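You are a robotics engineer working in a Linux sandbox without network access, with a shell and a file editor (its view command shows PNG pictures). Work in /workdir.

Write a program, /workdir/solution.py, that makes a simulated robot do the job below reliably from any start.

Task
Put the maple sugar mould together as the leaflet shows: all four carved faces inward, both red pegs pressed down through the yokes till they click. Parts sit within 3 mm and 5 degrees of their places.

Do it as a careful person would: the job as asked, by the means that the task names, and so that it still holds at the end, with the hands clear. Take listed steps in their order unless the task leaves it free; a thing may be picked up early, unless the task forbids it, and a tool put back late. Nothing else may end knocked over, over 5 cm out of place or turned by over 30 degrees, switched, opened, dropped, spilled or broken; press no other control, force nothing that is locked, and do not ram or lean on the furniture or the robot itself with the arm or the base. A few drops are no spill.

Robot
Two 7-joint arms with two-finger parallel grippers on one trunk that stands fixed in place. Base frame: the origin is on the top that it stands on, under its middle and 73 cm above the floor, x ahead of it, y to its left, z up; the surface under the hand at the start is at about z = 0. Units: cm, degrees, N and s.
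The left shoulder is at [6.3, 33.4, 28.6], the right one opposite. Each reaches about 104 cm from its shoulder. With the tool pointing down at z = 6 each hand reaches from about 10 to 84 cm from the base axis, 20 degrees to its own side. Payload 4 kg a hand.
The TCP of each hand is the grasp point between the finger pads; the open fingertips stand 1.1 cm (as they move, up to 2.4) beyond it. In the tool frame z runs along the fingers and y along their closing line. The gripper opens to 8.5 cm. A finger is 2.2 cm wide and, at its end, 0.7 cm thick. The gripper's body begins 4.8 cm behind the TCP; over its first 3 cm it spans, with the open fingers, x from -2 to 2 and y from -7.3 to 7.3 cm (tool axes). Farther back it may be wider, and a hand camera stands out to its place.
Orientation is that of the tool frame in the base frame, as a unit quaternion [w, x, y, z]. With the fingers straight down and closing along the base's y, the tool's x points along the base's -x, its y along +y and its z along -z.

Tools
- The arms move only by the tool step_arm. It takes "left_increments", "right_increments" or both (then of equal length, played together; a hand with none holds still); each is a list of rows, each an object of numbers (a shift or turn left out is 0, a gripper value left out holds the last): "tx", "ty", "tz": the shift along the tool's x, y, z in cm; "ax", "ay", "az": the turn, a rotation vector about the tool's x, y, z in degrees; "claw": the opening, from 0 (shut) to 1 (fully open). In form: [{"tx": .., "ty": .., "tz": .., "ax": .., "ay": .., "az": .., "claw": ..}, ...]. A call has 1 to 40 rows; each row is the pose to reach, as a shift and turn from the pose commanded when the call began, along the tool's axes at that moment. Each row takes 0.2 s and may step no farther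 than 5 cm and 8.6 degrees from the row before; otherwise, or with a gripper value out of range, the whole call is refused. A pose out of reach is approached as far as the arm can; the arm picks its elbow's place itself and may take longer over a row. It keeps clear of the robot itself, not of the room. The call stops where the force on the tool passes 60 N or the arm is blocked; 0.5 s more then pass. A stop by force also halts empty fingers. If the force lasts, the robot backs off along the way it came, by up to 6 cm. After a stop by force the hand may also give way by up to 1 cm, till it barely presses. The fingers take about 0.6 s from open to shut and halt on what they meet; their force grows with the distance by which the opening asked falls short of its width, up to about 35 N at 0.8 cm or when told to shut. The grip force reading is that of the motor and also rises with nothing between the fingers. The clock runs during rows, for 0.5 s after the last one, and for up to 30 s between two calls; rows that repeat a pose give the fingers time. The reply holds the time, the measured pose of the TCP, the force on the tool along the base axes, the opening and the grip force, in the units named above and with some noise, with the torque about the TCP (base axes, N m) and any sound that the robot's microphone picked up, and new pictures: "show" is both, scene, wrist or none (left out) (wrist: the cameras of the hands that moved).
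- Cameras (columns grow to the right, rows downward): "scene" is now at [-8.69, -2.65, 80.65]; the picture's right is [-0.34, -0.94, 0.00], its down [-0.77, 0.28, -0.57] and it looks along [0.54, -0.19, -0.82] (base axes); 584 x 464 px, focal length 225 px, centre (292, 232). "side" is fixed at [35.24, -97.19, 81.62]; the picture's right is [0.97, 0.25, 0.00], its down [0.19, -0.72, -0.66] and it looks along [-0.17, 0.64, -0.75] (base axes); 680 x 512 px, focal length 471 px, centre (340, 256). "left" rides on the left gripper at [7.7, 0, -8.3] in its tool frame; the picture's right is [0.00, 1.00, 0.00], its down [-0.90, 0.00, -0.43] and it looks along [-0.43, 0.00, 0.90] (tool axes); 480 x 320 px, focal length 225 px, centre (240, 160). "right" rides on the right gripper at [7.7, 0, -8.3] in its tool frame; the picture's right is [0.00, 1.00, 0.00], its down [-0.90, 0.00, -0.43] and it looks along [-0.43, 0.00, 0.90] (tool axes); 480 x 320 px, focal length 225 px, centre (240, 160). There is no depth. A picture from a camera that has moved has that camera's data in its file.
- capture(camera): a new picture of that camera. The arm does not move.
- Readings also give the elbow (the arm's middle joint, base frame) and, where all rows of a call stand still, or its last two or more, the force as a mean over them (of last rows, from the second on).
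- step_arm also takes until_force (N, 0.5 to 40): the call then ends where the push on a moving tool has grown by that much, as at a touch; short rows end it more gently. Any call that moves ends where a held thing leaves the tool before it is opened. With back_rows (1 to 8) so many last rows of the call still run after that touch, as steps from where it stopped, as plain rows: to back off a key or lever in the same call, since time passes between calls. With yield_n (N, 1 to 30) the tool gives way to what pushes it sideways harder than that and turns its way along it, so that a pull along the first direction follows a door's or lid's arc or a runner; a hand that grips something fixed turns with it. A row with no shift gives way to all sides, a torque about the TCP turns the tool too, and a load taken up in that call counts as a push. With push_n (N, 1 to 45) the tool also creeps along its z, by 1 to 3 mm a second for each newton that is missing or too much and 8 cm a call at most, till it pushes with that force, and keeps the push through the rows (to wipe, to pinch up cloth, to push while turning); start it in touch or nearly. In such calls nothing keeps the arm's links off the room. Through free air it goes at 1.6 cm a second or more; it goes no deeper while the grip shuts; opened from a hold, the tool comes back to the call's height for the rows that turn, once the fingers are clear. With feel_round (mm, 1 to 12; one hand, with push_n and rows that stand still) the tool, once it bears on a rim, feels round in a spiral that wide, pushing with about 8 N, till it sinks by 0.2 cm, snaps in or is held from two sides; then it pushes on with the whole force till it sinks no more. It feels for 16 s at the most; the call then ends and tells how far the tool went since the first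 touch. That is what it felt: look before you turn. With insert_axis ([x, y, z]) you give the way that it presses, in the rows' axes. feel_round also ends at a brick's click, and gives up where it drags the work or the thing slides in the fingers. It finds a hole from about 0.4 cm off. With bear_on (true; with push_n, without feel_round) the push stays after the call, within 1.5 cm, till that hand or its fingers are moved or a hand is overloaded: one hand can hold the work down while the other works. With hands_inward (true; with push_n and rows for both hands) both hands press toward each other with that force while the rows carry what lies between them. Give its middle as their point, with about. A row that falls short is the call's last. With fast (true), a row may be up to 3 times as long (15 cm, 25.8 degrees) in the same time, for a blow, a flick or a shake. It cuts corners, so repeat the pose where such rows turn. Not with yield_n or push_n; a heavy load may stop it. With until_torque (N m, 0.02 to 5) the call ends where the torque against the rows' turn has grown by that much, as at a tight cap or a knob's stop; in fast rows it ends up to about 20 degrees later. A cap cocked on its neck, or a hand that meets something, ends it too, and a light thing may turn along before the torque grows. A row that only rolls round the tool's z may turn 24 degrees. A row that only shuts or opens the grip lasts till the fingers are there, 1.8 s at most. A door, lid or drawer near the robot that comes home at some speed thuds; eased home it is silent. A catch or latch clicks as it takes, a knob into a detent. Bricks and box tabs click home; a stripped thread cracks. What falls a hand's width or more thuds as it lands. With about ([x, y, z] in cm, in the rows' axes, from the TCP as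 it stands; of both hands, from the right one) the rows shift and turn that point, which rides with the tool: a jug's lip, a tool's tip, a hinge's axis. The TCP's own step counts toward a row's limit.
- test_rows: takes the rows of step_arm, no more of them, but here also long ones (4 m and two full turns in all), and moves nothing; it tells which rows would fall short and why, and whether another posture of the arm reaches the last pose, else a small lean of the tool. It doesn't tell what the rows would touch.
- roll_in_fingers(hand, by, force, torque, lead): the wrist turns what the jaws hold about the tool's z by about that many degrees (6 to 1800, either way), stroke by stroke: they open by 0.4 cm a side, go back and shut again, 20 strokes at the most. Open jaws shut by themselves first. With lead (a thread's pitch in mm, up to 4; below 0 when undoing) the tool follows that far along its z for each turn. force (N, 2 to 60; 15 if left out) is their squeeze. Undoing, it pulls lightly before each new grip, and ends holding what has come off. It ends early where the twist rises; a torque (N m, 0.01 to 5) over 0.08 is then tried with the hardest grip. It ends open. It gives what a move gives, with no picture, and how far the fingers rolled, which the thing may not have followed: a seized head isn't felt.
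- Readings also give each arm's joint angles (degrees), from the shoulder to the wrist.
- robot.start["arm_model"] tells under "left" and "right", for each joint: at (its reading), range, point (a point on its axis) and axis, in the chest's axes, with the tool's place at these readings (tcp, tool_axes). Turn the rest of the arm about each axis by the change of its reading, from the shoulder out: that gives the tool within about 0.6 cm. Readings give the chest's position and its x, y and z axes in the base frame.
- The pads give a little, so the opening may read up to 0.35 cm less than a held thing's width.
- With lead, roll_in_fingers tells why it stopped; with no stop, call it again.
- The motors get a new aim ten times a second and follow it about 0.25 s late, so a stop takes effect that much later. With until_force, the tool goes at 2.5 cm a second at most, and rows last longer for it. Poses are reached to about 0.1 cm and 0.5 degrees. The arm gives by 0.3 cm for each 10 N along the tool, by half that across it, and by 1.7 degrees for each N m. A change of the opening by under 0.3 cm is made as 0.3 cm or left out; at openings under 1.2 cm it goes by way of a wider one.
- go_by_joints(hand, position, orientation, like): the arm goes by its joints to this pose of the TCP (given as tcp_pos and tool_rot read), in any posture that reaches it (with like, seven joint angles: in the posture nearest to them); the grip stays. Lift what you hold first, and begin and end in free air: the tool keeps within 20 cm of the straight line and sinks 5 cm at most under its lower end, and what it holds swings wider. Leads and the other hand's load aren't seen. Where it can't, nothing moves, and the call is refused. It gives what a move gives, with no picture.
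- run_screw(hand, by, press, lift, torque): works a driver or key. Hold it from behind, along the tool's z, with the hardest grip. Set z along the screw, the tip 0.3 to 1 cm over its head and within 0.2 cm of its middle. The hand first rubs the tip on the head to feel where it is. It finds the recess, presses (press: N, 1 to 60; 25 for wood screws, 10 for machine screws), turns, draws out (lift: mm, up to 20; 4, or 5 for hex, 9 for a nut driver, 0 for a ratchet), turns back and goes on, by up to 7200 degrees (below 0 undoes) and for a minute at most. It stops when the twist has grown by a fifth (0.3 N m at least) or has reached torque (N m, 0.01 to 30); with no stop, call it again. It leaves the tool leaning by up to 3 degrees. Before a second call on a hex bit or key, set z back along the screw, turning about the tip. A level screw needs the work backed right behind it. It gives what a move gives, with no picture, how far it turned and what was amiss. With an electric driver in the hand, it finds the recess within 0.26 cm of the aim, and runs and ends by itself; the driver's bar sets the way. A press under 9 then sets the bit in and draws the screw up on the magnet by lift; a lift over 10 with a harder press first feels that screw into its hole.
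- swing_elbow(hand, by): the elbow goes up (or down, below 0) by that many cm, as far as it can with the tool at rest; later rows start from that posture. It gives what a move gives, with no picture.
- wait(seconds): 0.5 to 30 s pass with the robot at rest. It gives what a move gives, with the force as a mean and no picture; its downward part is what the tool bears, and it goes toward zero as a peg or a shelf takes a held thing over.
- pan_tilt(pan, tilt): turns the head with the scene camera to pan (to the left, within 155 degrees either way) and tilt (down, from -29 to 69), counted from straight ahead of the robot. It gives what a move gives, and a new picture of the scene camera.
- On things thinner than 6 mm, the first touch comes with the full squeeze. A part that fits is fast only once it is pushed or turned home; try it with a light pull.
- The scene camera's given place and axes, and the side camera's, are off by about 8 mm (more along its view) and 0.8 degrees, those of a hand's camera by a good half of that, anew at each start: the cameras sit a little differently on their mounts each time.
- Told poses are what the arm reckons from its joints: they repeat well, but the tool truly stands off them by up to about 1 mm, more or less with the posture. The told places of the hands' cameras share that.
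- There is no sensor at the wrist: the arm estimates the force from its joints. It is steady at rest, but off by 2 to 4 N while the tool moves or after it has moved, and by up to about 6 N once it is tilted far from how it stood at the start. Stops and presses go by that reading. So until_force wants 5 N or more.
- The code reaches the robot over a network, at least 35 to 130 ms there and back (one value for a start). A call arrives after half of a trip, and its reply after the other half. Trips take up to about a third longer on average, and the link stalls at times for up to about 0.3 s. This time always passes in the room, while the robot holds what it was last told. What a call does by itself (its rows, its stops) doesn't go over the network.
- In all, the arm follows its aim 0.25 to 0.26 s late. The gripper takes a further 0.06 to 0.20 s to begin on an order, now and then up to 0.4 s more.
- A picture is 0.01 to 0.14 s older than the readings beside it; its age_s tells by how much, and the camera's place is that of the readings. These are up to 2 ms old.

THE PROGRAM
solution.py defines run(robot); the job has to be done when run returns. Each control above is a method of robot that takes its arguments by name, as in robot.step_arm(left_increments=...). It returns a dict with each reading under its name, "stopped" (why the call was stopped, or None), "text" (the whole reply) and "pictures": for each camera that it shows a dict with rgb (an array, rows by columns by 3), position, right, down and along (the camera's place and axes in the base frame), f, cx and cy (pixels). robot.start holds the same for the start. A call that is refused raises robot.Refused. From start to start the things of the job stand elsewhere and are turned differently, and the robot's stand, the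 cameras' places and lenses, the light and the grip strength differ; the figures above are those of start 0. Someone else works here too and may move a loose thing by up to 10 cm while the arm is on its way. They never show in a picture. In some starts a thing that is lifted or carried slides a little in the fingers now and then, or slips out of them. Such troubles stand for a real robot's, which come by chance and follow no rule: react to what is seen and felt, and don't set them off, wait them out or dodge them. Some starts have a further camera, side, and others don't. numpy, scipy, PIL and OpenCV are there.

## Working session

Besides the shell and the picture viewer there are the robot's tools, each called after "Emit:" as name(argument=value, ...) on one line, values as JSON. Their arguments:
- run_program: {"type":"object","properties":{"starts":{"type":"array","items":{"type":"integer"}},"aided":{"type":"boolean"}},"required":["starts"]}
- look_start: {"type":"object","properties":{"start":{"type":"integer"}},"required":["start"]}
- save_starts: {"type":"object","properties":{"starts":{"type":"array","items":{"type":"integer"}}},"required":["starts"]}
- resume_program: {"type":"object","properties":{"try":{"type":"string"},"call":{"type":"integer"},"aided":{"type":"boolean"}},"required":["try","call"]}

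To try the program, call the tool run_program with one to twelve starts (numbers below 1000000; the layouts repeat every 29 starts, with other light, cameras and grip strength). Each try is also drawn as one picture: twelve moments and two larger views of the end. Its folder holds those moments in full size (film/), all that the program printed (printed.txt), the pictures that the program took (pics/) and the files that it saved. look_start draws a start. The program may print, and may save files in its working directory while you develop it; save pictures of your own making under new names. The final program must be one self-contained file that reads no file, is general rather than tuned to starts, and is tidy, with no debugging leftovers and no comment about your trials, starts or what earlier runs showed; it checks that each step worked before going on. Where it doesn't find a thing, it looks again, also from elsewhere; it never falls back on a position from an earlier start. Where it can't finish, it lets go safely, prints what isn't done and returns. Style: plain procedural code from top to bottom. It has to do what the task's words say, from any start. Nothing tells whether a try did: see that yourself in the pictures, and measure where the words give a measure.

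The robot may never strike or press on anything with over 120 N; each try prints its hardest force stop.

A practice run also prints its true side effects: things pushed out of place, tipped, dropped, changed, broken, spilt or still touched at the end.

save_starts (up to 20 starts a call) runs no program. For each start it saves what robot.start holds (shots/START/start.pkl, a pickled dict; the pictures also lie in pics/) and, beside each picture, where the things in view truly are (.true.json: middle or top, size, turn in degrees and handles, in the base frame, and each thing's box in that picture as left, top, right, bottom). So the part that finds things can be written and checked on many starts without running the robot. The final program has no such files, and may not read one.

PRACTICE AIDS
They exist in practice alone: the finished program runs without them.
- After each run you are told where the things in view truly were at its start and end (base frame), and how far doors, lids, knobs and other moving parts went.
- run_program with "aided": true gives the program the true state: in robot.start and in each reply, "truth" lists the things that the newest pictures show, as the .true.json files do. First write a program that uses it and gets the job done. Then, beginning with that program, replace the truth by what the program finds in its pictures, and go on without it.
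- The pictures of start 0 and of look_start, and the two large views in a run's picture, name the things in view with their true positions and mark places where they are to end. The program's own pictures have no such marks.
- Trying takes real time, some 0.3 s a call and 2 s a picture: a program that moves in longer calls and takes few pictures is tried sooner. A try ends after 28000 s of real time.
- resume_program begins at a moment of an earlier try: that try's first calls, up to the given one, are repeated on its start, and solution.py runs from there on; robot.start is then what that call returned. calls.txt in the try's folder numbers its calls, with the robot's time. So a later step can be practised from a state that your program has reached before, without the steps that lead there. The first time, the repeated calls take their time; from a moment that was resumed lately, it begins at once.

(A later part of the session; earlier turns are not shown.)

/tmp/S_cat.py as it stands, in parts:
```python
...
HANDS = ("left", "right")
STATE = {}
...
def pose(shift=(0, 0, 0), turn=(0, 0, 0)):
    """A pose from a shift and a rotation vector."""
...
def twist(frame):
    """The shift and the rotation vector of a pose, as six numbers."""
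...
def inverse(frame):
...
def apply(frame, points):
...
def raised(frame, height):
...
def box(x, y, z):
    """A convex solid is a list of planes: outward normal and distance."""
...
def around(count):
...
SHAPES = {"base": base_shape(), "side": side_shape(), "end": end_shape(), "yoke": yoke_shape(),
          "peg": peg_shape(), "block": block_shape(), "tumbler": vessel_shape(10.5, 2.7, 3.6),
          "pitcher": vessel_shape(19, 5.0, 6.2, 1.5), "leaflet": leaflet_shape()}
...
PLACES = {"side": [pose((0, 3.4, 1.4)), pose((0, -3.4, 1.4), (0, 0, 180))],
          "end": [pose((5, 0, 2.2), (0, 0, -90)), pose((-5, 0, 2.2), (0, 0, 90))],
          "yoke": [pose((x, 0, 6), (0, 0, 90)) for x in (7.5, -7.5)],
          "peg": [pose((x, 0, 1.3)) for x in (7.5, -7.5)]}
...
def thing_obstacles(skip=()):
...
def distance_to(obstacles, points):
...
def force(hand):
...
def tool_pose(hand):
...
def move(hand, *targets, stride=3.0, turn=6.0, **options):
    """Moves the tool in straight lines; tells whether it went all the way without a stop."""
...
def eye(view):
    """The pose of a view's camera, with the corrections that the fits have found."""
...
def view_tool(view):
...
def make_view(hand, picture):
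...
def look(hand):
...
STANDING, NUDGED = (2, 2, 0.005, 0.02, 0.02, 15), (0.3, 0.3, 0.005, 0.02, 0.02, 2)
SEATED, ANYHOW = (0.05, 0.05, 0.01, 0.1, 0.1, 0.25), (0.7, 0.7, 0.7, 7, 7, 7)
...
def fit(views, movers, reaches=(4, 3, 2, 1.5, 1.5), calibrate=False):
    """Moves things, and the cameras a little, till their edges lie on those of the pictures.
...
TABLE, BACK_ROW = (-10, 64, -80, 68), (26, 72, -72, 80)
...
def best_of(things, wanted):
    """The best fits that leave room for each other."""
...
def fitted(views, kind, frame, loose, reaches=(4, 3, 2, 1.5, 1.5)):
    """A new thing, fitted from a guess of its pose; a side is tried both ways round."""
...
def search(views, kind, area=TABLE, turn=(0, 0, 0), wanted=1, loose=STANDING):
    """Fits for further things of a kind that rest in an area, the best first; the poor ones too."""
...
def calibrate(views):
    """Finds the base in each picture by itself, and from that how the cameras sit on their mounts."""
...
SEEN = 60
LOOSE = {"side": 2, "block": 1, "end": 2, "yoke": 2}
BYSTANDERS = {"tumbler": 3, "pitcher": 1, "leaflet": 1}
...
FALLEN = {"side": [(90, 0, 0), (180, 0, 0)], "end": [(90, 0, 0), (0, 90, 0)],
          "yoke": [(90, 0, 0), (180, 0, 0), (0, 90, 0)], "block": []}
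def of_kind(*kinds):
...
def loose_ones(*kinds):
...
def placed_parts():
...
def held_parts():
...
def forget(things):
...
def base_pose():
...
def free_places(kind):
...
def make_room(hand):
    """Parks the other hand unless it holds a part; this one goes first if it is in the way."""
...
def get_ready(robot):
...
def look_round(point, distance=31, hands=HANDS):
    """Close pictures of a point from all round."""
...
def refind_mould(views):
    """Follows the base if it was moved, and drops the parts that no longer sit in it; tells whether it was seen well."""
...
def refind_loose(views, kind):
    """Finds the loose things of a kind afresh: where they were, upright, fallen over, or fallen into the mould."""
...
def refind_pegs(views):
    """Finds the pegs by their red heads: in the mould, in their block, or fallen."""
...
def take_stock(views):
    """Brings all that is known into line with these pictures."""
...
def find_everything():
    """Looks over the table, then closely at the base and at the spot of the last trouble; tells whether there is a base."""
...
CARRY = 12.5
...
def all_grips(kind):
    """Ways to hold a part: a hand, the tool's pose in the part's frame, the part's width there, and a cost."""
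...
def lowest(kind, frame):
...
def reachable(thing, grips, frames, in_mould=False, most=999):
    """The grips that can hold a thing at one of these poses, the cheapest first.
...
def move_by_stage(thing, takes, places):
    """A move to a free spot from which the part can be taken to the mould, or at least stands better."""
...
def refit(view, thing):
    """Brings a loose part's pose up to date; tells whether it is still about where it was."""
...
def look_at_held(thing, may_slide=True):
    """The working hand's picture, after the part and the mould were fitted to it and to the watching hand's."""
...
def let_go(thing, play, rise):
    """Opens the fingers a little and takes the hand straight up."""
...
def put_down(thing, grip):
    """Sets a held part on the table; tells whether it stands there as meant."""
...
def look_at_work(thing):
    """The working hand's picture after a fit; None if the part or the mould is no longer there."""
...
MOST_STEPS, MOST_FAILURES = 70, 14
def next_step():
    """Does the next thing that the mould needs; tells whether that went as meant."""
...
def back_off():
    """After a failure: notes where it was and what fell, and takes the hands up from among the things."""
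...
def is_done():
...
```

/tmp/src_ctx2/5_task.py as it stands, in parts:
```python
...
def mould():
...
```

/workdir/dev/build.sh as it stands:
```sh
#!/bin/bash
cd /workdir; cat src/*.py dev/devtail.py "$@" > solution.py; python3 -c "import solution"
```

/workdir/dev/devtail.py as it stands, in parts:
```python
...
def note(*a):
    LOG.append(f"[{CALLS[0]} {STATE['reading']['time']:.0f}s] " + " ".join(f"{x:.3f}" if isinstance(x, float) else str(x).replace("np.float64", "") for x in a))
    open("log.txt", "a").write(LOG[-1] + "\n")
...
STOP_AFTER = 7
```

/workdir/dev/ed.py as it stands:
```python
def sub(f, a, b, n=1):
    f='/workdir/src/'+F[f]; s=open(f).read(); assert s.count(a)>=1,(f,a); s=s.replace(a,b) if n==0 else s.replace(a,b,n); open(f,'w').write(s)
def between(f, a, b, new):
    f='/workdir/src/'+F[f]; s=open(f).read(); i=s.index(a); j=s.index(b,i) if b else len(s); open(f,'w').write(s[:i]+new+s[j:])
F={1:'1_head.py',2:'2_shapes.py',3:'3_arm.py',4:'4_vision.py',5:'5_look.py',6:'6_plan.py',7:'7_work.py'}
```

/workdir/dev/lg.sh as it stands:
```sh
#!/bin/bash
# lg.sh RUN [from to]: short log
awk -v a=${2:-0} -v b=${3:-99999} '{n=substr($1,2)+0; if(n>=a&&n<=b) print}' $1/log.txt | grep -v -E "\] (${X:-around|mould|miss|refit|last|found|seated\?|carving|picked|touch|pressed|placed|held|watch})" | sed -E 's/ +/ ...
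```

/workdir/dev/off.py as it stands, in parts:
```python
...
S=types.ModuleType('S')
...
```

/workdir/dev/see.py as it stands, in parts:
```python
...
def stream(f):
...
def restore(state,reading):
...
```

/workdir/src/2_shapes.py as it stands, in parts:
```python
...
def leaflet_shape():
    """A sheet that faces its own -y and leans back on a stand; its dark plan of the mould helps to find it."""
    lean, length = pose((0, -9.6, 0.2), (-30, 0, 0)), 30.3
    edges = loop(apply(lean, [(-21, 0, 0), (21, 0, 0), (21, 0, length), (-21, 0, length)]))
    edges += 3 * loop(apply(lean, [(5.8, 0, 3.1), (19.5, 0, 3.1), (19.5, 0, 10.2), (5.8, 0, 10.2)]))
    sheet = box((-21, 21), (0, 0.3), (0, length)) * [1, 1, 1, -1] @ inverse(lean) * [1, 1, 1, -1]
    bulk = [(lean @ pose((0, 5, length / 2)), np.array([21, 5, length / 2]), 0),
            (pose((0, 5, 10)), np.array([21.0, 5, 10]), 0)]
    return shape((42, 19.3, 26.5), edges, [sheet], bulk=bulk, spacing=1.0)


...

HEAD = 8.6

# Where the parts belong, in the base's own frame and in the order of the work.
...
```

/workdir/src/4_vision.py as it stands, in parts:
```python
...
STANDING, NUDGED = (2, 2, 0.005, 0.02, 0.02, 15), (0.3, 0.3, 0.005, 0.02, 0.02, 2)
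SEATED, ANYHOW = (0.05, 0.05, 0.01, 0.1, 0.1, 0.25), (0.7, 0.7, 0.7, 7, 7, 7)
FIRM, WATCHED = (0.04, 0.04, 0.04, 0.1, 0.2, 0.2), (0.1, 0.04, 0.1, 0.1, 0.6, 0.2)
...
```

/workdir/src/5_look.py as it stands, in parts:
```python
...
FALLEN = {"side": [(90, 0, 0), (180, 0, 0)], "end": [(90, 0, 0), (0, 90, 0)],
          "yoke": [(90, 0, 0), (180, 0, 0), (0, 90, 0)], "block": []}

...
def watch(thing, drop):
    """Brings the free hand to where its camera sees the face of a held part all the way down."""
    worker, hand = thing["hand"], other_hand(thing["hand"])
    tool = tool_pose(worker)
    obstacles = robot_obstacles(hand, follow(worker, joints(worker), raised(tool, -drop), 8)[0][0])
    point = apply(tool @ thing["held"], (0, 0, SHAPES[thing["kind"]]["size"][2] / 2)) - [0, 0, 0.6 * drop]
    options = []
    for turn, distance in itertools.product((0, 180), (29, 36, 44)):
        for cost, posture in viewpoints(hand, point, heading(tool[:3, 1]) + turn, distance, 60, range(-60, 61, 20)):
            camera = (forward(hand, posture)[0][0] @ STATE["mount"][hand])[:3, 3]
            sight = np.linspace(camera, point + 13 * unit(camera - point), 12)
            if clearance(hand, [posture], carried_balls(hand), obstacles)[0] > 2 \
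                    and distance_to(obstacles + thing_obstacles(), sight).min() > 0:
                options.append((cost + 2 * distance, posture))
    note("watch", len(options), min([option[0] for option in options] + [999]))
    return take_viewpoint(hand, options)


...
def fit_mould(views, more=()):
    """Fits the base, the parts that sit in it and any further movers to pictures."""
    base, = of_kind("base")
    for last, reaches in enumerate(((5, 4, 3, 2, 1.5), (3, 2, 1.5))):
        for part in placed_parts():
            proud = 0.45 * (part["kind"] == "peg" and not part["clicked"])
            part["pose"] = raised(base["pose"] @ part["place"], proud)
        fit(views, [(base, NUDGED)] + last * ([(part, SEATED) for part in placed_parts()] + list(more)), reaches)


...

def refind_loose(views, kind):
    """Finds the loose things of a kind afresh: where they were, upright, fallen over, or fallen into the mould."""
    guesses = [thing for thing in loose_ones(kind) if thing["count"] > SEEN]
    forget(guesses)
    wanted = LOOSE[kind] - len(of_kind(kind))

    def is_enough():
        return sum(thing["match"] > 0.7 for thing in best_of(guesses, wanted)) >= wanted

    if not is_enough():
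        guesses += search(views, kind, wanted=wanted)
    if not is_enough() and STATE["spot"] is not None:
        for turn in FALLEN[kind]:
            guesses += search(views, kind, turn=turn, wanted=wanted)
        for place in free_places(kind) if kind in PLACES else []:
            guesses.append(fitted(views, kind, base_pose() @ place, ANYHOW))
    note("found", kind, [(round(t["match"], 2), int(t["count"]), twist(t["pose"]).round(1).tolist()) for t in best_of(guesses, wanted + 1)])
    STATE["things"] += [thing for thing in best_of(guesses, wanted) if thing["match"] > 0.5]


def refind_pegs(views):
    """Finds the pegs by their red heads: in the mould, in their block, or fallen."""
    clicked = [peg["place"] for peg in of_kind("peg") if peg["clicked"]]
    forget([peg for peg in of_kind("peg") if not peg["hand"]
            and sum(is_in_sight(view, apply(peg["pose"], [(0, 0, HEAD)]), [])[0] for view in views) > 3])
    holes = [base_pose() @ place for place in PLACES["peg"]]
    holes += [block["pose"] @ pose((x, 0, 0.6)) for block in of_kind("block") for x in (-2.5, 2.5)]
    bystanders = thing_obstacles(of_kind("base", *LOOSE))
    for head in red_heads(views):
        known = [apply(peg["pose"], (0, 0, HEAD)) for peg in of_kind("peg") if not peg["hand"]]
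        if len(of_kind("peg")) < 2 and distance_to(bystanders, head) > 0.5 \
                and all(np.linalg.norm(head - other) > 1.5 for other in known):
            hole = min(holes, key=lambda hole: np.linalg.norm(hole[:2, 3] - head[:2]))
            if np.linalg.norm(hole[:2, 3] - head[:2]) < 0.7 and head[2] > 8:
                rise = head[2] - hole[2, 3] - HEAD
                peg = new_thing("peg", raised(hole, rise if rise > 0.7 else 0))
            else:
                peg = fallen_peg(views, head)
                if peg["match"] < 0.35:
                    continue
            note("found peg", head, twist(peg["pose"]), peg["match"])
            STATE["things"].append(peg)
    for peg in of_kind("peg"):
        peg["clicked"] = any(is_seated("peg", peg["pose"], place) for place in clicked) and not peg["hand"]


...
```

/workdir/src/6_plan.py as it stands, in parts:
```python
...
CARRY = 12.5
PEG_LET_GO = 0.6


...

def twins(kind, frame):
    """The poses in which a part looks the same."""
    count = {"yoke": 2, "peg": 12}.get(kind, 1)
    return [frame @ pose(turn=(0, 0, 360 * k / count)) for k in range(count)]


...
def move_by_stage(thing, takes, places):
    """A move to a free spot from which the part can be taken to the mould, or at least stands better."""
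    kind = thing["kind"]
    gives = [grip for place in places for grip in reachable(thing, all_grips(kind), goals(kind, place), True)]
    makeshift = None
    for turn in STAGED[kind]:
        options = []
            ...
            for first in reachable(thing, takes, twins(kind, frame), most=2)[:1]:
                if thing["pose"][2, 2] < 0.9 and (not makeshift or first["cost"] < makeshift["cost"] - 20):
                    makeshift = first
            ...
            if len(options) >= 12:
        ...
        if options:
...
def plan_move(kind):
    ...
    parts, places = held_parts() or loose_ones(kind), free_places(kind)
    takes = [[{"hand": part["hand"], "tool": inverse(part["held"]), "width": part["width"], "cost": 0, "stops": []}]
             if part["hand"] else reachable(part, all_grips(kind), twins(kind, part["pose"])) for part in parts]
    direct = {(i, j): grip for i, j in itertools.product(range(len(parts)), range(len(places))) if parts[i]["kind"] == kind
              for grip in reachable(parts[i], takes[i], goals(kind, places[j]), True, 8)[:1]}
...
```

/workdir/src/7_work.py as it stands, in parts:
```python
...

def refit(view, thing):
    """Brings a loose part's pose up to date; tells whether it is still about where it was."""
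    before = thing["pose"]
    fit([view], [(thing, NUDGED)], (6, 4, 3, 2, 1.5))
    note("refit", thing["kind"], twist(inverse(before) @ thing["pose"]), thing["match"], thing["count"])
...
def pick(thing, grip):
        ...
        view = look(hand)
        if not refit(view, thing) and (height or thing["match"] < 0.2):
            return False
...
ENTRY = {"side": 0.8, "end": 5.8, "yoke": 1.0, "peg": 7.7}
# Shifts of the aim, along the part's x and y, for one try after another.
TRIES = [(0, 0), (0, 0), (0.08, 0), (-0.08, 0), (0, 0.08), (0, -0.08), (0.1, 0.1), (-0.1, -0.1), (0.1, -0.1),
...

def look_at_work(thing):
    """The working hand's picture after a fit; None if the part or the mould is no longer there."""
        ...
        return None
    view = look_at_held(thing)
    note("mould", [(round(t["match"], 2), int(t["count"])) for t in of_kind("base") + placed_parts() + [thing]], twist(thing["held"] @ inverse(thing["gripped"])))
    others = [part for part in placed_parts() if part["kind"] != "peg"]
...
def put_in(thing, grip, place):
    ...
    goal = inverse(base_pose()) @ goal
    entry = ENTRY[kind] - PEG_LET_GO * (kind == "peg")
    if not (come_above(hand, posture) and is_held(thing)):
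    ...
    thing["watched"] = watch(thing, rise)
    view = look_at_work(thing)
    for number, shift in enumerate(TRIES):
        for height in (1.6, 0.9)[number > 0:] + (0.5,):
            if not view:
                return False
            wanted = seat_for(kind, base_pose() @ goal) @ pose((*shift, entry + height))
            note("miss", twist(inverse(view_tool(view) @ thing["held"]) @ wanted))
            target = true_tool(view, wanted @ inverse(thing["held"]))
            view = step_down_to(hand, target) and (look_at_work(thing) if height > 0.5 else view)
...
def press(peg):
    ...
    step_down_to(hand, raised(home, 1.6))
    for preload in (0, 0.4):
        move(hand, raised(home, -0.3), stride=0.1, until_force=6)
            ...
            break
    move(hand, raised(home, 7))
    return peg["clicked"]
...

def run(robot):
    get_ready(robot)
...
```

```bash
cd /workdir/dev && export OMP_NUM_THREADS=1 && python3 - <<'E'
from ed import *
sub(5,'distance_to(obstacles + thing_obstacles(), sight)','distance_to(obstacles[:-1] + thing_obstacles(), sight)')
sub(5,'options.append((cost + 2 * distance, posture))','options.append((cost + 2 * distance + 60 * (camera[0] < 8), posture))')
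E
cd ..; time python3 /tmp/w.py runs/010_start{2,27,24,0,1,3} 2>&1 | tail -60
```

```text
runs/010_start2 106 side right [15.68  9.41 18.53] -19
   watch 10 160.90679935961705
   route 1 len 75 direct 71 z 28.0 35.0 0.0s
runs/010_start2 519 peg right [20.1 12.1 22.8] -20
   watch 9 126.01569400663587
   route 1 len 102 direct 98 z 31.0 35.0 0.0s
runs/010_start27 388 yoke left [ 20.71 -24.06  15.8 ] 176
   watch 13 119.37613364360814
   route 2 len 117 direct 89 z 23.0 39.0 0.2s
runs/010_start24 75 side right [22.05 -4.22 18.81] 0
   watch 22 118.72362381267261
   route 1 len 87 direct 82 z 30.0 35.0 0.0s
runs/010_start0 104 side right [18.14 -8.15 18.8 ] 1
   watch 23 114.3667496689269
   route 1 len 84 direct 78 z 25.0 35.0 0.0s
runs/010_start3 131 end right [ 15.15 -15.5   19.85] -23
   watch 11 136.5794709202272
   route 1 len 75 direct 71 z 26.0 35.0 0.0s
runs/010_start3 288 yoke right [14.94 -9.48 15.62] -23
   watch 13 147.96099555655854
   route 1 len 84 direct 80 z 34.0 36.0 0.0s
   route 3 len 213 direct 198 z 14.0 35.0 1.1s
   route 2 len 114 direct 81 z 25.0 41.0 1.1s
real	0m8.442s
user	0m8.128s
sys	0m0.287s
```

```bash
cd /workdir && grep -n "found yoke\|FAILED\|NO PLAN" runs/010_start24/log.txt | cut -c1-260 | head -30; X=zzz dev/lg.sh runs/010_start24 | grep -c . ; grep "found" runs/010_start0/log.txt | cut -c1-250 | head
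```

```text
4:[36 110s] found yoke [((0.84), 1310, [7.0, -15.6, 0.0, -0.0, 0.0, -62.8]), ((0.81), 1053, [29.1, -51.9, 0.0, 0.0, -0.0, -123.8])]
10:[50 173s] found yoke [((0.85), 2562, [7.0, -15.6, -0.0, -0.0, 0.0, -62.8]), ((0.83), 1053, [29.2, -52.0, 0.0, 0.0, -0.0, -123.9])]
139:[242 540s] FAILED
146:[279 662s] found yoke [((0.9), 713, [42.6, 15.7, 0.0, -0.0, 0.0, -98.4])]
155:[306 754s] found yoke [((0.88), 848, [42.6, 15.8, 0.0, -0.0, 0.0, -98.4])]
158:[306 754s] NO PLAN yoke
159:[306 754s] FAILED
166:[340 878s] found yoke [((0.91), 707, [42.6, 15.9, 0.0, -0.0, 0.0, -98.3])]
175:[358 945s] found yoke [((0.91), 818, [42.6, 15.8, 0.0, -0.0, 0.0, -98.3])]
178:[358 945s] NO PLAN yoke
179:[358 945s] FAILED
186:[392 1070s] found yoke [((0.9), 725, [42.6, 15.7, 0.0, -0.0, 0.0, -98.4])]
195:[410 1136s] found yoke [((0.91), 826, [42.6, 15.7, 0.0, -0.0, 0.0, -98.4])]
198:[410 1136s] NO PLAN yoke
199:[410 1136s] FAILED
206:[444 1261s] found yoke [((0.89), 728, [42.6, 15.5, 0.0, -0.0, 0.0, -98.4])]
215:[462 1327s] found yoke [((0.89), 833, [42.6, 15.5, 0.0, -0.0, 0.0, -98.4])]
218:[462 1327s] NO PLAN yoke
219:[462 1327s] FAILED
226:[496 1451s] found yoke [((0.88), 726, [42.6, 15.6, 0.0, -0.0, 0.0, -98.4])]
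235:[514 1517s] found yoke [((0.9), 833, [42.6, 15.5, 0.0, -0.0, 0.0, -98.4])]
238:[514 1517s] NO PLAN yoke
239:[514 1517s] FAILED
246:[548 1644s] found yoke [((0.88), 729, [42.6, 15.5, 0.0, -0.0, 0.0, -98.4])]
255:[564 1710s] found yoke [((0.89), 833, [42.6, 15.5, 0.0, -0.0, 0.0, -98.4])]
258:[564 1710s] NO PLAN yoke
259:[564 1710s] FAILED
266:[598 1834s] found yoke [((0.88), 730, [42.6, 15.5, 0.1, -0.0, 0.0, -98.4])]
275:[616 1901s] found yoke [((0.89), 833, [42.6, 15.5, 0.1, -0.0, 0.0, -98.4])]
278:[616 1901s] NO PLAN yoke
280
[36 96s] found side [((0.87), 3940, [28.0, 20.1, 0.0, 0.0, -0.0, -97.3]), ((0.87), 5042, [34.7, 16.8, -0.0, 0.0, -0.0, -79.0])]
[36 96s] found block [((0.83), 553, [36.4, -51.9, 0.0, 0.0, -0.0, -81.0])]
[36 96s] found end [((0.93), 1038, [17.8, -39.2, -0.0, -0.0, -0.0, -123.2]), ((0.9), 926, [26.5, -40.6, -0.0, -0.0, -0.0, -89.0])]
[36 96s] found yoke [((0.93), 2150, [33.3, -27.0, -0.0, 0.0, -0.0, -64.0]), ((0.93), 969, [40.9, -65.6, -0.0, 0.0, -0.0, -162.9])]
[36 96s] found peg [ 35.961 -49.413   9.457] [ 35.981 -49.442   0.601   0.001  -0.002 -80.95 ] 0.000
[36 96s] found peg [ 36.675 -54.287   9.743] [ 36.767 -54.38    0.602   0.001  -0.002 -80.95 ] 0.000
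[54 174s] found side [((0.87), 6133, [34.7, 16.8, -0.0, 0.0, -0.1, -79.0]), ((0.87), 4659, [28.0, 20.1, 0.0, 0.0, -0.0, -97.3])]
[54 174s] found block [((0.89), 513, [36.4, -51.9, 0.0, 0.0, -0.0, -81.0])]
[54 174s] found end [((0.91), 1297, [17.8, -39.3, 0.0, -0.0, -0.0, -123.4]), ((0.92), 1043, [26.5, -40.7, 0.0, -0.0, -0.0, -88.8])]
[54 174s] found yoke [((0.94), 3155, [33.4, -27.0, -0.0, 0.0, -0.0, -64.0]), ((0.93), 957, [40.9, -65.7, -0.0, 0.0, -0.0, -162.9])]
```

```bash
cd /workdir && grep -h "touch\|pressed" runs/0{08,09,10}*/log.txt | cut -c1-90 | head -40; grep -h "\] down" runs/010_start{2,0}/log.txt | cut -c1-120
```

```text
[581 1226s] touch 0.674 [-0.2  0.9  1.9]
[582 1232s] pressed 0.074 [-1.   0.3  3.9] True ["left joints allow a turn about the tool'
[616 1316s] touch 0.630 [-0.8 -1.1  4.4]
[617 1321s] pressed 0.070 [-3.  -6.8 33.2] True ['right_elbow', "right joints allow a turn
[498 1324s] touch 0.613 [ 0.5  1.7 -1. ]
[499 1330s] pressed 0.023 [0.5 0.8 2. ] True ["right joints allow a turn about the tool's 
[533 1403s] touch 0.676 [-0.3  1.9  0.1]
[534 1408s] pressed 0.056 [-1.2 -2.8 37.8] True ['right_elbow', "right joints allow a turn
[398 940s] touch 0.689 [0.9 1.2 1.6]
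[399 946s] pressed 0.069 [-0.1 -5.9 31.2] True ['right_elbow', "right joints allow a turn 
[434 1019s] touch 0.713 [1.7 1.4 2. ]
[435 1024s] pressed 0.063 [ 1.8 -1.7 21.6] True ['right_elbow', "right joints allow a turn
[338 856s] touch 0.567 [ 0.  -0.8 -0.6]
[339 861s] pressed 0.127 [-0.8  0.2  0.1] True ["left joints allow a turn about the tool's
[373 934s] touch 0.625 [0.  0.  0.2]
[374 939s] pressed 0.095 [-2.3 -4.7 36.4] True ['right_elbow', "right joints allow a turn 
[507 1199s] touch 0.655 [1.2 0.2 2.3]
[508 1204s] pressed 0.095 [ 0.8 -0.7  2. ] True ['chest position', 'chest axes', 'heard', 
[548 1282s] touch 0.763 [-0.7  0.   2.6]
[549 1288s] pressed 0.133 [ 0.3 -5.7 35.4] True ["right joints allow a turn about the tool
[392 790s] touch 0.631 [-1.   1.9 -0.1]
[393 796s] pressed 0.131 [-0.5  1.9  2.1] True ['chest position', 'chest axes', 'heard', '
[433 864s] touch 0.619 [0.3 0.4 1. ]
[434 870s] pressed 0.029 [1.4 0.8 2.1] True ['chest position', 'chest axes', 'heard', 'sto
[293 621s] touch 0.521 [0.3 0.1 3. ]
[294 626s] pressed 0.081 [0.2 0.5 2.7] True ['chest position', 'chest axes', 'head pan, ti
[334 704s] touch 0.687 [ 1.   0.  -1.2]
[335 709s] pressed 0.077 [-1.4  4.2 29.5] True ["left joints allow a turn about the tool's
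[501 862s] touch 0.498 [-1.3  0.6  2.8]
[502 868s] pressed 0.068 [-2.   0.7  4.8] True ["left joints allow a turn about the tool's
[544 963s] touch 0.531 [-0.1  2.  -0.1]
[545 969s] pressed 0.091 [-2.9 -5.4 33.4] True ['right_elbow', "right joints allow a turn 
[547 1008s] touch 0.674 [1.9 0.9 1.1]
[548 1014s] pressed 0.094 [ 0.5  4.  28. ] True ['right_elbow', "left joints allow a turn 
[590 1104s] touch 0.604 [0.8 1.9 1.9]
[591 1109s] pressed 0.104 [ 1.5  5.2 33.1] True ['right_elbow', "left joints allow a turn 
[392 929s] touch 0.678 [ 1.  -1.8  0.5]
[393 934s] pressed 0.048 [-0.4 -2.8  1.8] True ["right joints allow a turn about the tool'
[436 1024s] touch 0.910 [1.4 1.9 0.5]
[437 1029s] pressed 0.940 [0.2 2.3 1.7] False ['right_elbow', "left joints allow a turn ab
[86 246s] down 0 [-0.042 -0.01   0.032  0.178  0.058 -0.028] [ 0.5 -3.2  3.5]
[113 295s] down 0 [-0.024 -0.011  0.85   0.187  0.767  0.205] [-1.3  2.1 -0.2]
[120 301s] down 1 [0.029 0.005 0.849 0.195 0.652 0.246] [0.7 0.9 2.3]
[127 307s] down 2 [ 0.104 -0.005  0.883  0.205  0.629 -0.163] [0.5 1.5 2.1]
[134 314s] down 3 [-0.103  0.029  0.817  0.143  0.664 -0.019] [ 1.1  1.3 -0.2]
[141 320s] down 4 [ 0.016  0.036  0.848  0.207  0.495 -0.052] [0.  1.8 3.5]
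[148 326s] down 5 [-0.053 -0.046  0.802  0.19   0.509 -0.043] [1.1 3.2 2.2]
[155 332s] down 6 [ 0.112  0.04   0.816  0.032  0.342 -0.073] [0.1 3.1 2.5]
[162 338s] down 7 [-0.138 -0.056  0.736 -0.102  0.588  0.035] [-0.2  1.9  1.1]
[169 345s] down 8 [ 0.1   -0.045  0.791 -0.159  0.094 -0.095] [-1.5  1.4  3.1]
[176 352s] down 9 [-0.177  0.023  0.685 -0.186  0.621  0.007] [ 0.4  2.6 -0.3]
[190 368s] down 0 [-0.094 -0.051  0.744 -0.217  0.177  0.087] [-1.3  1.3  4.1]
[197 374s] down 1 [-0.146  0.012  0.734  0.334  0.252  0.026] [-0.3  1.5  0.8]
[204 380s] down 2 [ 0.098 -0.019  0.792  0.047  0.117 -0.213] [-0.3  0.6  2.6]
[211 387s] down 3 [-0.144 -0.013  0.713 -0.061  0.455  0.225] [0.8 0.9 0.1]
[218 393s] down 4 [-0.156  0.026  0.691 -0.027  0.304 -0.041] [-0.9  1.5  0.1]
[225 400s] down 5 [-0.04   0.002  0.726 -0.027 -0.198 -0.121] [-0.1  1.8  1.4]
[232 406s] down 6 [ 0.133  0.027  0.81  -0.019 -0.155  0.008] [-0.8  2.4  0.2]
[240 414s] down 7 [-0.055 -0.058  0.295  0.275  0.048  0.072] [-0.2  3.5  9.9]
[247 420s] down 8 [ 0.033 -0.063  0.924 -0.045 -0.315  0.017] [-0.9  1.6 -0.6]
[255 427s] down 9 [-0.052 -0.002  0.289  0.017 -0.012 -0.008] [-0.1  2.5  1. ]
[301 513s] down 0 [-0.017 -0.024  0.032 -0.269  0.161 -0.062] [-0.9 -0.6  1. ]
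[335 582s] down 0 [ 0.041  0.001  0.1   -0.193  0.44   0.955] [-1.  1.  6.]
[369 648s] down 0 [-2.592 -0.037 -1.224 -0.223 12.366  0.671] [1.1 0.9 4.6]
[380 664s] down 1 [ 0.087  0.069  0.043 -0.067  0.062  0.566] [1.2 1.1 2. ]
[414 720s] down 0 [ 0.109  0.023  0.991 -0.044 -0.105  0.866] [1.8 0.1 2.5]
[425 729s] down 1 [-0.03   0.002  0.023  0.305  0.232  0.797] [-2.1  0.6  5. ]
[456 778s] down 0 [ 0.053  0.136 -0.03   0.472 -0.216  0.822] [-0.7  0.8  2. ]
[489 840s] down 0 [-0.125 -0.021  0.229 -0.063  0.775  0.347] [-1.5 -0.5  0.9]
[526 934s] down 0 [-0.016  0.008  7.17   0.046 -0.074 -0.07 ] [-1.2  0.   2.6]
[534 946s] down 1 [-0.014  0.022  0.221  0.038 -0.1    0.143] [0.1 0.8 1.4]
[82 239s] down 0 [ 0.036 -0.032 -0.002  0.343 -0.114 -0.007] [ 0.8  1.6 -1.1]
[112 299s] down 0 [-0.044  0.033  0.034  0.022  0.139 -0.308] [-1.4  0.5  3.4]
[141 348s] down 0 [-0.059  0.049  0.073 -0.173  0.614 -0.037] [ 0.1 -0.7  4.8]
[174 410s] down 0 [-0.103 -0.041  0.067 -0.248  0.172 -0.153] [-0.1 -0.7 -1.6]
[206 465s] down 0 [ 0.02   0.061 -0.02  -0.143 -0.041  0.033] [-0.2 -0.6  0. ]
[240 530s] down 0 [-0.143  0.012  0.008 -0.207  0.256  0.239] [0.9 2.7 2. ]
[271 588s] down 0 [ 0.047  0.07   7.13   0.041 -0.349 -0.023] [-0.5  0.2  1.6]
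[282 601s] down 1 [ 0.13   0.026  0.084  0.178 -0.109 -0.141] [-0.9 -0.1  7.7]
[322 678s] down 0 [ 0.144 -0.042  0.043 -0.174  0.002 -0.238] [-2.1  1.1  9.5]
```

```bash
cd /workdir/dev && export OMP_NUM_THREADS=1 && python3 - <<'E'
from ed import *
# leaflet hides and takes the room behind it
sub(2,'''    sheet = box((-21, 21), (0, 0.3), (0, length)) * [1, 1, 1, -1] @ inverse(lean) * [1, 1, 1, -1]
''','''    front = -lean[:3, 1]
    wedge = np.r_[box((-21, 21), (-9.6, 5.6), (-1, 26.5)), [[*front, front @ lean[:3, 3]]]]
''')
sub(2,'edges, [sheet], bulk','edges, [wedge], bulk')
between(5,'def refind_loose','def refind_pegs','''def refind_loose(views, kind):
    """Finds the loose things of a kind afresh: where they were, upright, fallen over, or fallen into the mould."""
    guesses = [thing for thing in loose_ones(kind) if thing["count"] > SEEN]
    forget(guesses)
    wanted = LOOSE[kind] - len(of_kind(kind))
    if sum(thing["match"] > 0.7 for thing in best_of(guesses, wanted)) < wanted:
        guesses += search(views, kind, wanted=wanted)
        if STATE["spot"] is not None and kind in PLACES:
            for turn in FALLEN[kind]:
                guesses += search(views, kind, turn=turn, wanted=wanted)
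            guesses += [fitted(views, kind, base_pose() @ place, ANYHOW) for place in free_places(kind)]
    note("found", kind, [(round(t["match"], 2), int(t["count"]), twist(t["pose"]).round(1).tolist()) for t in best_of(guesses, wanted + 1)])
    STATE["things"] += [thing for thing in best_of(guesses, wanted) if thing["match"] > 0.5]


''')
sub(5,', (0, 90, 0)], "block": []}',', (0, 90, 0)]}')
sub(5,'proud = 0.45 *','proud = PROUD *')
sub(2,'HEAD = 8.6\n','# The height of the middle of a peg\'s head, and how far a peg stands above its place till it is pressed.\nHEAD, PROUD = 8.6, 0.6\n')
sub(6,'PEG_LET_GO = 0.6\n','')
sub(6,'PEG_LET_GO','PROUD',0); sub(7,'PEG_LET_GO','PROUD',0)
sub(6,'''if thing["pose"][2, 2] < 0.9 and (not makeshift''','''if is_awkward and (not makeshift''')
sub(6,'''    makeshift = None
''','''    makeshift, is_awkward = None, thing["hand"] or thing["pose"][2, 2] < 0.9
''')
sub(4,'SEATED, ANYHOW = (0.05','SETTLED = (0.06, 0.06, 0.005, 0.02, 0.02, 0.6)\nSEATED, ANYHOW = (0.05')
sub(7,'def refit(view, thing):','def refit(view, thing, spread=NUDGED):')
sub(7,'fit([view], [(thing, NUDGED)], (6,','fit([view], [(thing, spread)], (6,')
sub(7,'if not refit(view, thing) and (height','if not refit(view, thing, SETTLED) and (height')
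sub(7,'def look_at_work(thing):','def look_at_work(thing, may_slide=True):')
sub(7,'    view = look_at_held(thing)\n    note("mould"','    view = look_at_held(thing, may_slide)\n    note("mould"')
sub(7,'''        view = look_at_work(thing)
        if not view:
            return False
        off = twist(inverse(base_pose() @ goal) @ view_tool(view) @ thing["held"])
        note("down", number, off, force(hand))
        if off[2] < 0.25 and np.abs(off[3:5]).max() < 3:
            break
''','''        view = look_at_work(thing, may_slide=start[2, 3] - tool_pose(hand)[2, 3] < 2)
        if not view:
            return False
        off = inverse(base_pose() @ goal) @ view_tool(view) @ thing["held"]
        lift = (apply(off, SHAPES[kind]["skin"]) - SHAPES[kind]["skin"])[:, 2]
        note("down", number, twist(off), lift.max(), force(hand))
        if np.abs(lift).max() < ENGAGED[kind]:
            break
''')
sub(7,'''# Shifts of the aim''','''# A part that stands no higher than this above its place is caught by it, and settles when it is let go.
ENGAGED = {"side": 0.4, "end": 0.7, "yoke": 0.68, "peg": 0.5}
# Shifts of the aim''')
between(7,'    for preload in (0, 0.4):','    move(hand, raised(home, 7))','''    for preload, stir in ((0, 0), (0, 0.15), (0.4, 0.3)):
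        move(hand, raised(home, -0.3), stride=0.1, until_force=6)
        note("touch", tool_pose(hand)[2, 3] - home[2, 3], force(hand))
        if stir:
            touch = raised(tool_pose(hand), -0.1)
            move(hand, *(pose(stir * way) @ touch for way in np.tile(around(8), (2, 1))), raised(touch, -preload))
        move(hand, raised(tool_pose(hand), -2.4), stride=0.1, until_force=38)
        height = tool_pose(hand)[2, 3] - home[2, 3]
        peg["clicked"] = any(sound in STATE["reading"]["text"] for sound in ("snap", "click")) or stir > 0 and abs(height) < 0.2
        note("pressed", height, force(hand), peg["clicked"])
        move(hand, raised(home, 1.2), stride=0.5)
        if peg["clicked"]:
            break
''')
between(7,'def run(robot):','','''def work():
    """Goes step by step, and looks at everything anew after each failure."""
    sure, failures = False, 0
    for _ in range(MOST_STEPS):
        STATE.update({"trying": [], "no way": False})
        if not sure:
            sure = find_everything()
            failures += not sure
        elif is_done():
            refind_mould(look_round(base_pose()[:3, 3], 34))
            if is_done():
                return
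            STATE["spot"], sure = base_pose()[:3, 3], False
        elif not next_step():
            note("FAILED")
            back_off()
            failures += 1
            is_over_mould = held_parts() and np.linalg.norm(STATE["spot"] - base_pose()[:3, 3]) < 14
            sure = STATE["no way"] or is_over_mould and refind_mould([look(hand) for hand in HANDS])
        if failures > STOP_AFTER:
            return


def clear_hands():
    """Sets down what is still held, on a free spot or else right below, and parks both hands."""
    for part in held_parts():
        hand, grip = part["hand"], move_by_stage(part, [present_grip(part)], [])
        if grip:
            put_down(part, grip)
        if part["hand"]:
            drop = lowest(part["kind"], tool_pose(hand) @ part["held"])
            move(hand, raised(tool_pose(hand), -drop), stride=0.5, until_force=6)
            let_go(part, 1.6, CARRY)
    for hand in HANDS:
        make_room(hand)


def run(robot):
    get_ready(robot)
    for stage in (work, clear_hands):
        try:
            stage()
        except robot.Refused as refusal:
            print("The robot refused a move:", refusal)
    for kind in PLACES:
        if free_places(kind):
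            print(f"Not done: {len(free_places(kind))} of the 2 {kind}s not in place.")
    if not all(peg["clicked"] for peg in placed_parts() if peg["kind"] == "peg"):
        print("Not done: a peg has not clicked.")
    if is_done():
        print("The mould is together.")
''')
sub(6,'''    takes = [[{"hand": part["hand"], "tool": inverse(part["held"]), "width": part["width"], "cost": 0, "stops": []}]
             if part["hand"] else reachable(part, all_grips(kind), twins(kind, part["pose"])) for part in parts]
''','''    takes = [[present_grip(part)] if part["hand"] else reachable(part, all_grips(kind), twins(kind, part["pose"]))
             for part in parts]
''')
sub(6,'def twins(','''def present_grip(part):
    return {"hand": part["hand"], "tool": inverse(part["held"]), "width": part["width"], "cost": 0, "stops": []}


def twins(''')
E
python3 - <<'E'
import sys; sys.path.insert(0,'/workdir/dev')
from ed import *
between(5,'    for kind in LOOSE:\n        refind_loose','    refind_pegs(views)','''    for kind, count in BYSTANDERS.items():
        if len(of_kind(kind)) < count:
            STATE["things"] += search(views, kind, BACK_ROW, wanted=count - len(of_kind(kind)))
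    for kind in LOOSE:
        refind_loose(views, kind)
        fit(views, [(thing, NUDGED) for thing in loose_ones("base", *LOOSE)], calibrate=first)
''')
E
cd ..; dev/build.sh; cat > /tmp/s.py <<'E'
# re-run first take_stock from recorded runs
import sys; sys.path.insert(0,'/workdir/dev')
from see import *
import copy
def views_of(P,a,b):
    out=[]
    for n,hand,pic,reading,state in P:
        if a<=n<=b:
            S.STATE['reading']=reading; out.append(S.make_view(hand,pic))
    return out
for run in sys.argv[1:]:
    P=stream(run+'/pics.pkl'); first=[p for p in P if not p[4]['things']]
    restore(copy.deepcopy(P[len(first)][4]),P[0][3]); ref=S.STATE['things']; S.STATE['things']=[]; S.STATE['askew']={h:np.eye(4) for h in S.HANDS}
    V=views_of(P,0,first[-1][0]); t0=time.time()
    S.STATE['things'].append(S.calibrate(V)); S.take_stock(V)
    print(run,len(S.STATE['things']),len(ref),f'{time.time()-t0:.0f}s',[(t['kind'],round(t['match'],2),round(min(np.linalg.norm(t['pose'][:3,3]-r['pose'][:3,3]) for r in ref if r['kind']==t['kind']),2)) for t in S.STATE['things']])
E
(python3 /tmp/s.py runs/010_start{0,1,2} & python3 /tmp/s.py runs/010_start{3,24,27}; wait) | sed 's/np.float64//g'
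```

```text
runs/010_start0 15 15 10s [('base', (0.96), (0.0)), ('tumbler', (0.84), (0.03)), ('tumbler', (0.79), (0.05)), ('tumbler', (0.8), (0.04)), ('pitcher', (0.43), (0.05)), ('leaflet', (0.81), (0.23)), ('side', (0.88), (0.0)), ('side', (0.88), (0.0)), ('block', (0.84), (0.0)), ('end', (0.92), (0.0)), ('end', (0.91), (0.0)), ('yoke', (0.93), (0.0)), ('yoke', (0.94), (0.0)), ('peg', 0.0, (0.0)), ('peg', 0.0, (0.0))]
runs/010_start1 15 15 9s [('base', (0.97), (0.0)), ('tumbler', (0.71), (0.06)), ('tumbler', (0.7), (0.06)), ('tumbler', (0.62), (0.09)), ('pitcher', (0.43), (0.11)), ('leaflet', (0.73), (0.33)), ('side', (0.87), (0.0)), ('side', (0.85), (0.0)), ('block', (0.9), (0.0)), ('end', (0.81), (0.0)), ('end', (0.83), (0.0)), ('yoke', (0.88), (0.0)), ('yoke', (0.82), (0.0)), ('peg', 0.0, (0.0)), ('peg', 0.0, (0.0))]
runs/010_start2 15 15 9s [('base', (0.99), (0.0)), ('tumbler', (0.74), (0.08)), ('tumbler', (0.73), (0.06)), ('tumbler', (0.71), (0.06)), ('pitcher', (0.5), (0.12)), ('leaflet', (0.74), (0.57)), ('side', (0.93), (0.0)), ('side', (0.91), (0.0)), ('block', (0.89), (0.0)), ('end', (0.88), (0.0)), ('end', (0.88), (0.0)), ('yoke', (0.93), (0.0)), ('yoke', (0.93), (0.0)), ('peg', 0.0, (0.0)), ('peg', 0.0, (0.0))]
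runs/010_start3 15 15 10s [('base', (0.97), (0.0)), ('tumbler', (0.8), (0.02)), ('tumbler', (0.85), (0.01)), ('tumbler', (0.74), (0.04)), ('pitcher', (0.41), (0.04)), ('leaflet', (0.75), (0.21)), ('side', (0.86), (0.0)), ('side', (0.84), (0.0)), ('block', (0.89), (0.0)), ('end', (0.9), (0.0)), ('end', (0.87), (0.0)), ('yoke', (0.93), (0.0)), ('yoke', (0.91), (0.0)), ('peg', 0.0, (0.0)), ('peg', 0.0, (0.0))]
runs/010_start24 15 15 10s [('base', (0.96), (0.0)), ('tumbler', (0.74), (0.06)), ('tumbler', (0.67), (0.07)), ('tumbler', (0.67), (0.03)), ('pitcher', (0.44), (0.17)), ('leaflet', (0.69), (0.38)), ('side', (0.91), (0.0)), ('side', (0.85), (0.0)), ('block', (0.85), (0.0)), ('end', (0.89), (0.0)), ('end', (0.78), (0.0)), ('yoke', (0.86), (0.0)), ('yoke', (0.84), (0.0)), ('peg', 0.0, (0.0)), ('peg', 0.0, (0.0))]
runs/010_start27 15 15 9s [('base', (0.93), (0.0)), ('tumbler', (0.69), (0.11)), ('tumbler', (0.71), (0.16)), ('tumbler', (0.5), (0.04)), ('pitcher', (0.29), (0.14)), ('leaflet', (0.72), (0.21)), ('side', (0.86), (0.0)), ('side', (0.84), (0.0)), ('block', (0.74), (0.0)), ('end', (0.78), (0.0)), ('end', (0.74), (0.0)), ('yoke', (0.85), (0.0)), ('yoke', (0.87), (0.0)), ('peg', 0.0, (0.0)), ('peg', 0.0, (0.0))]
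```

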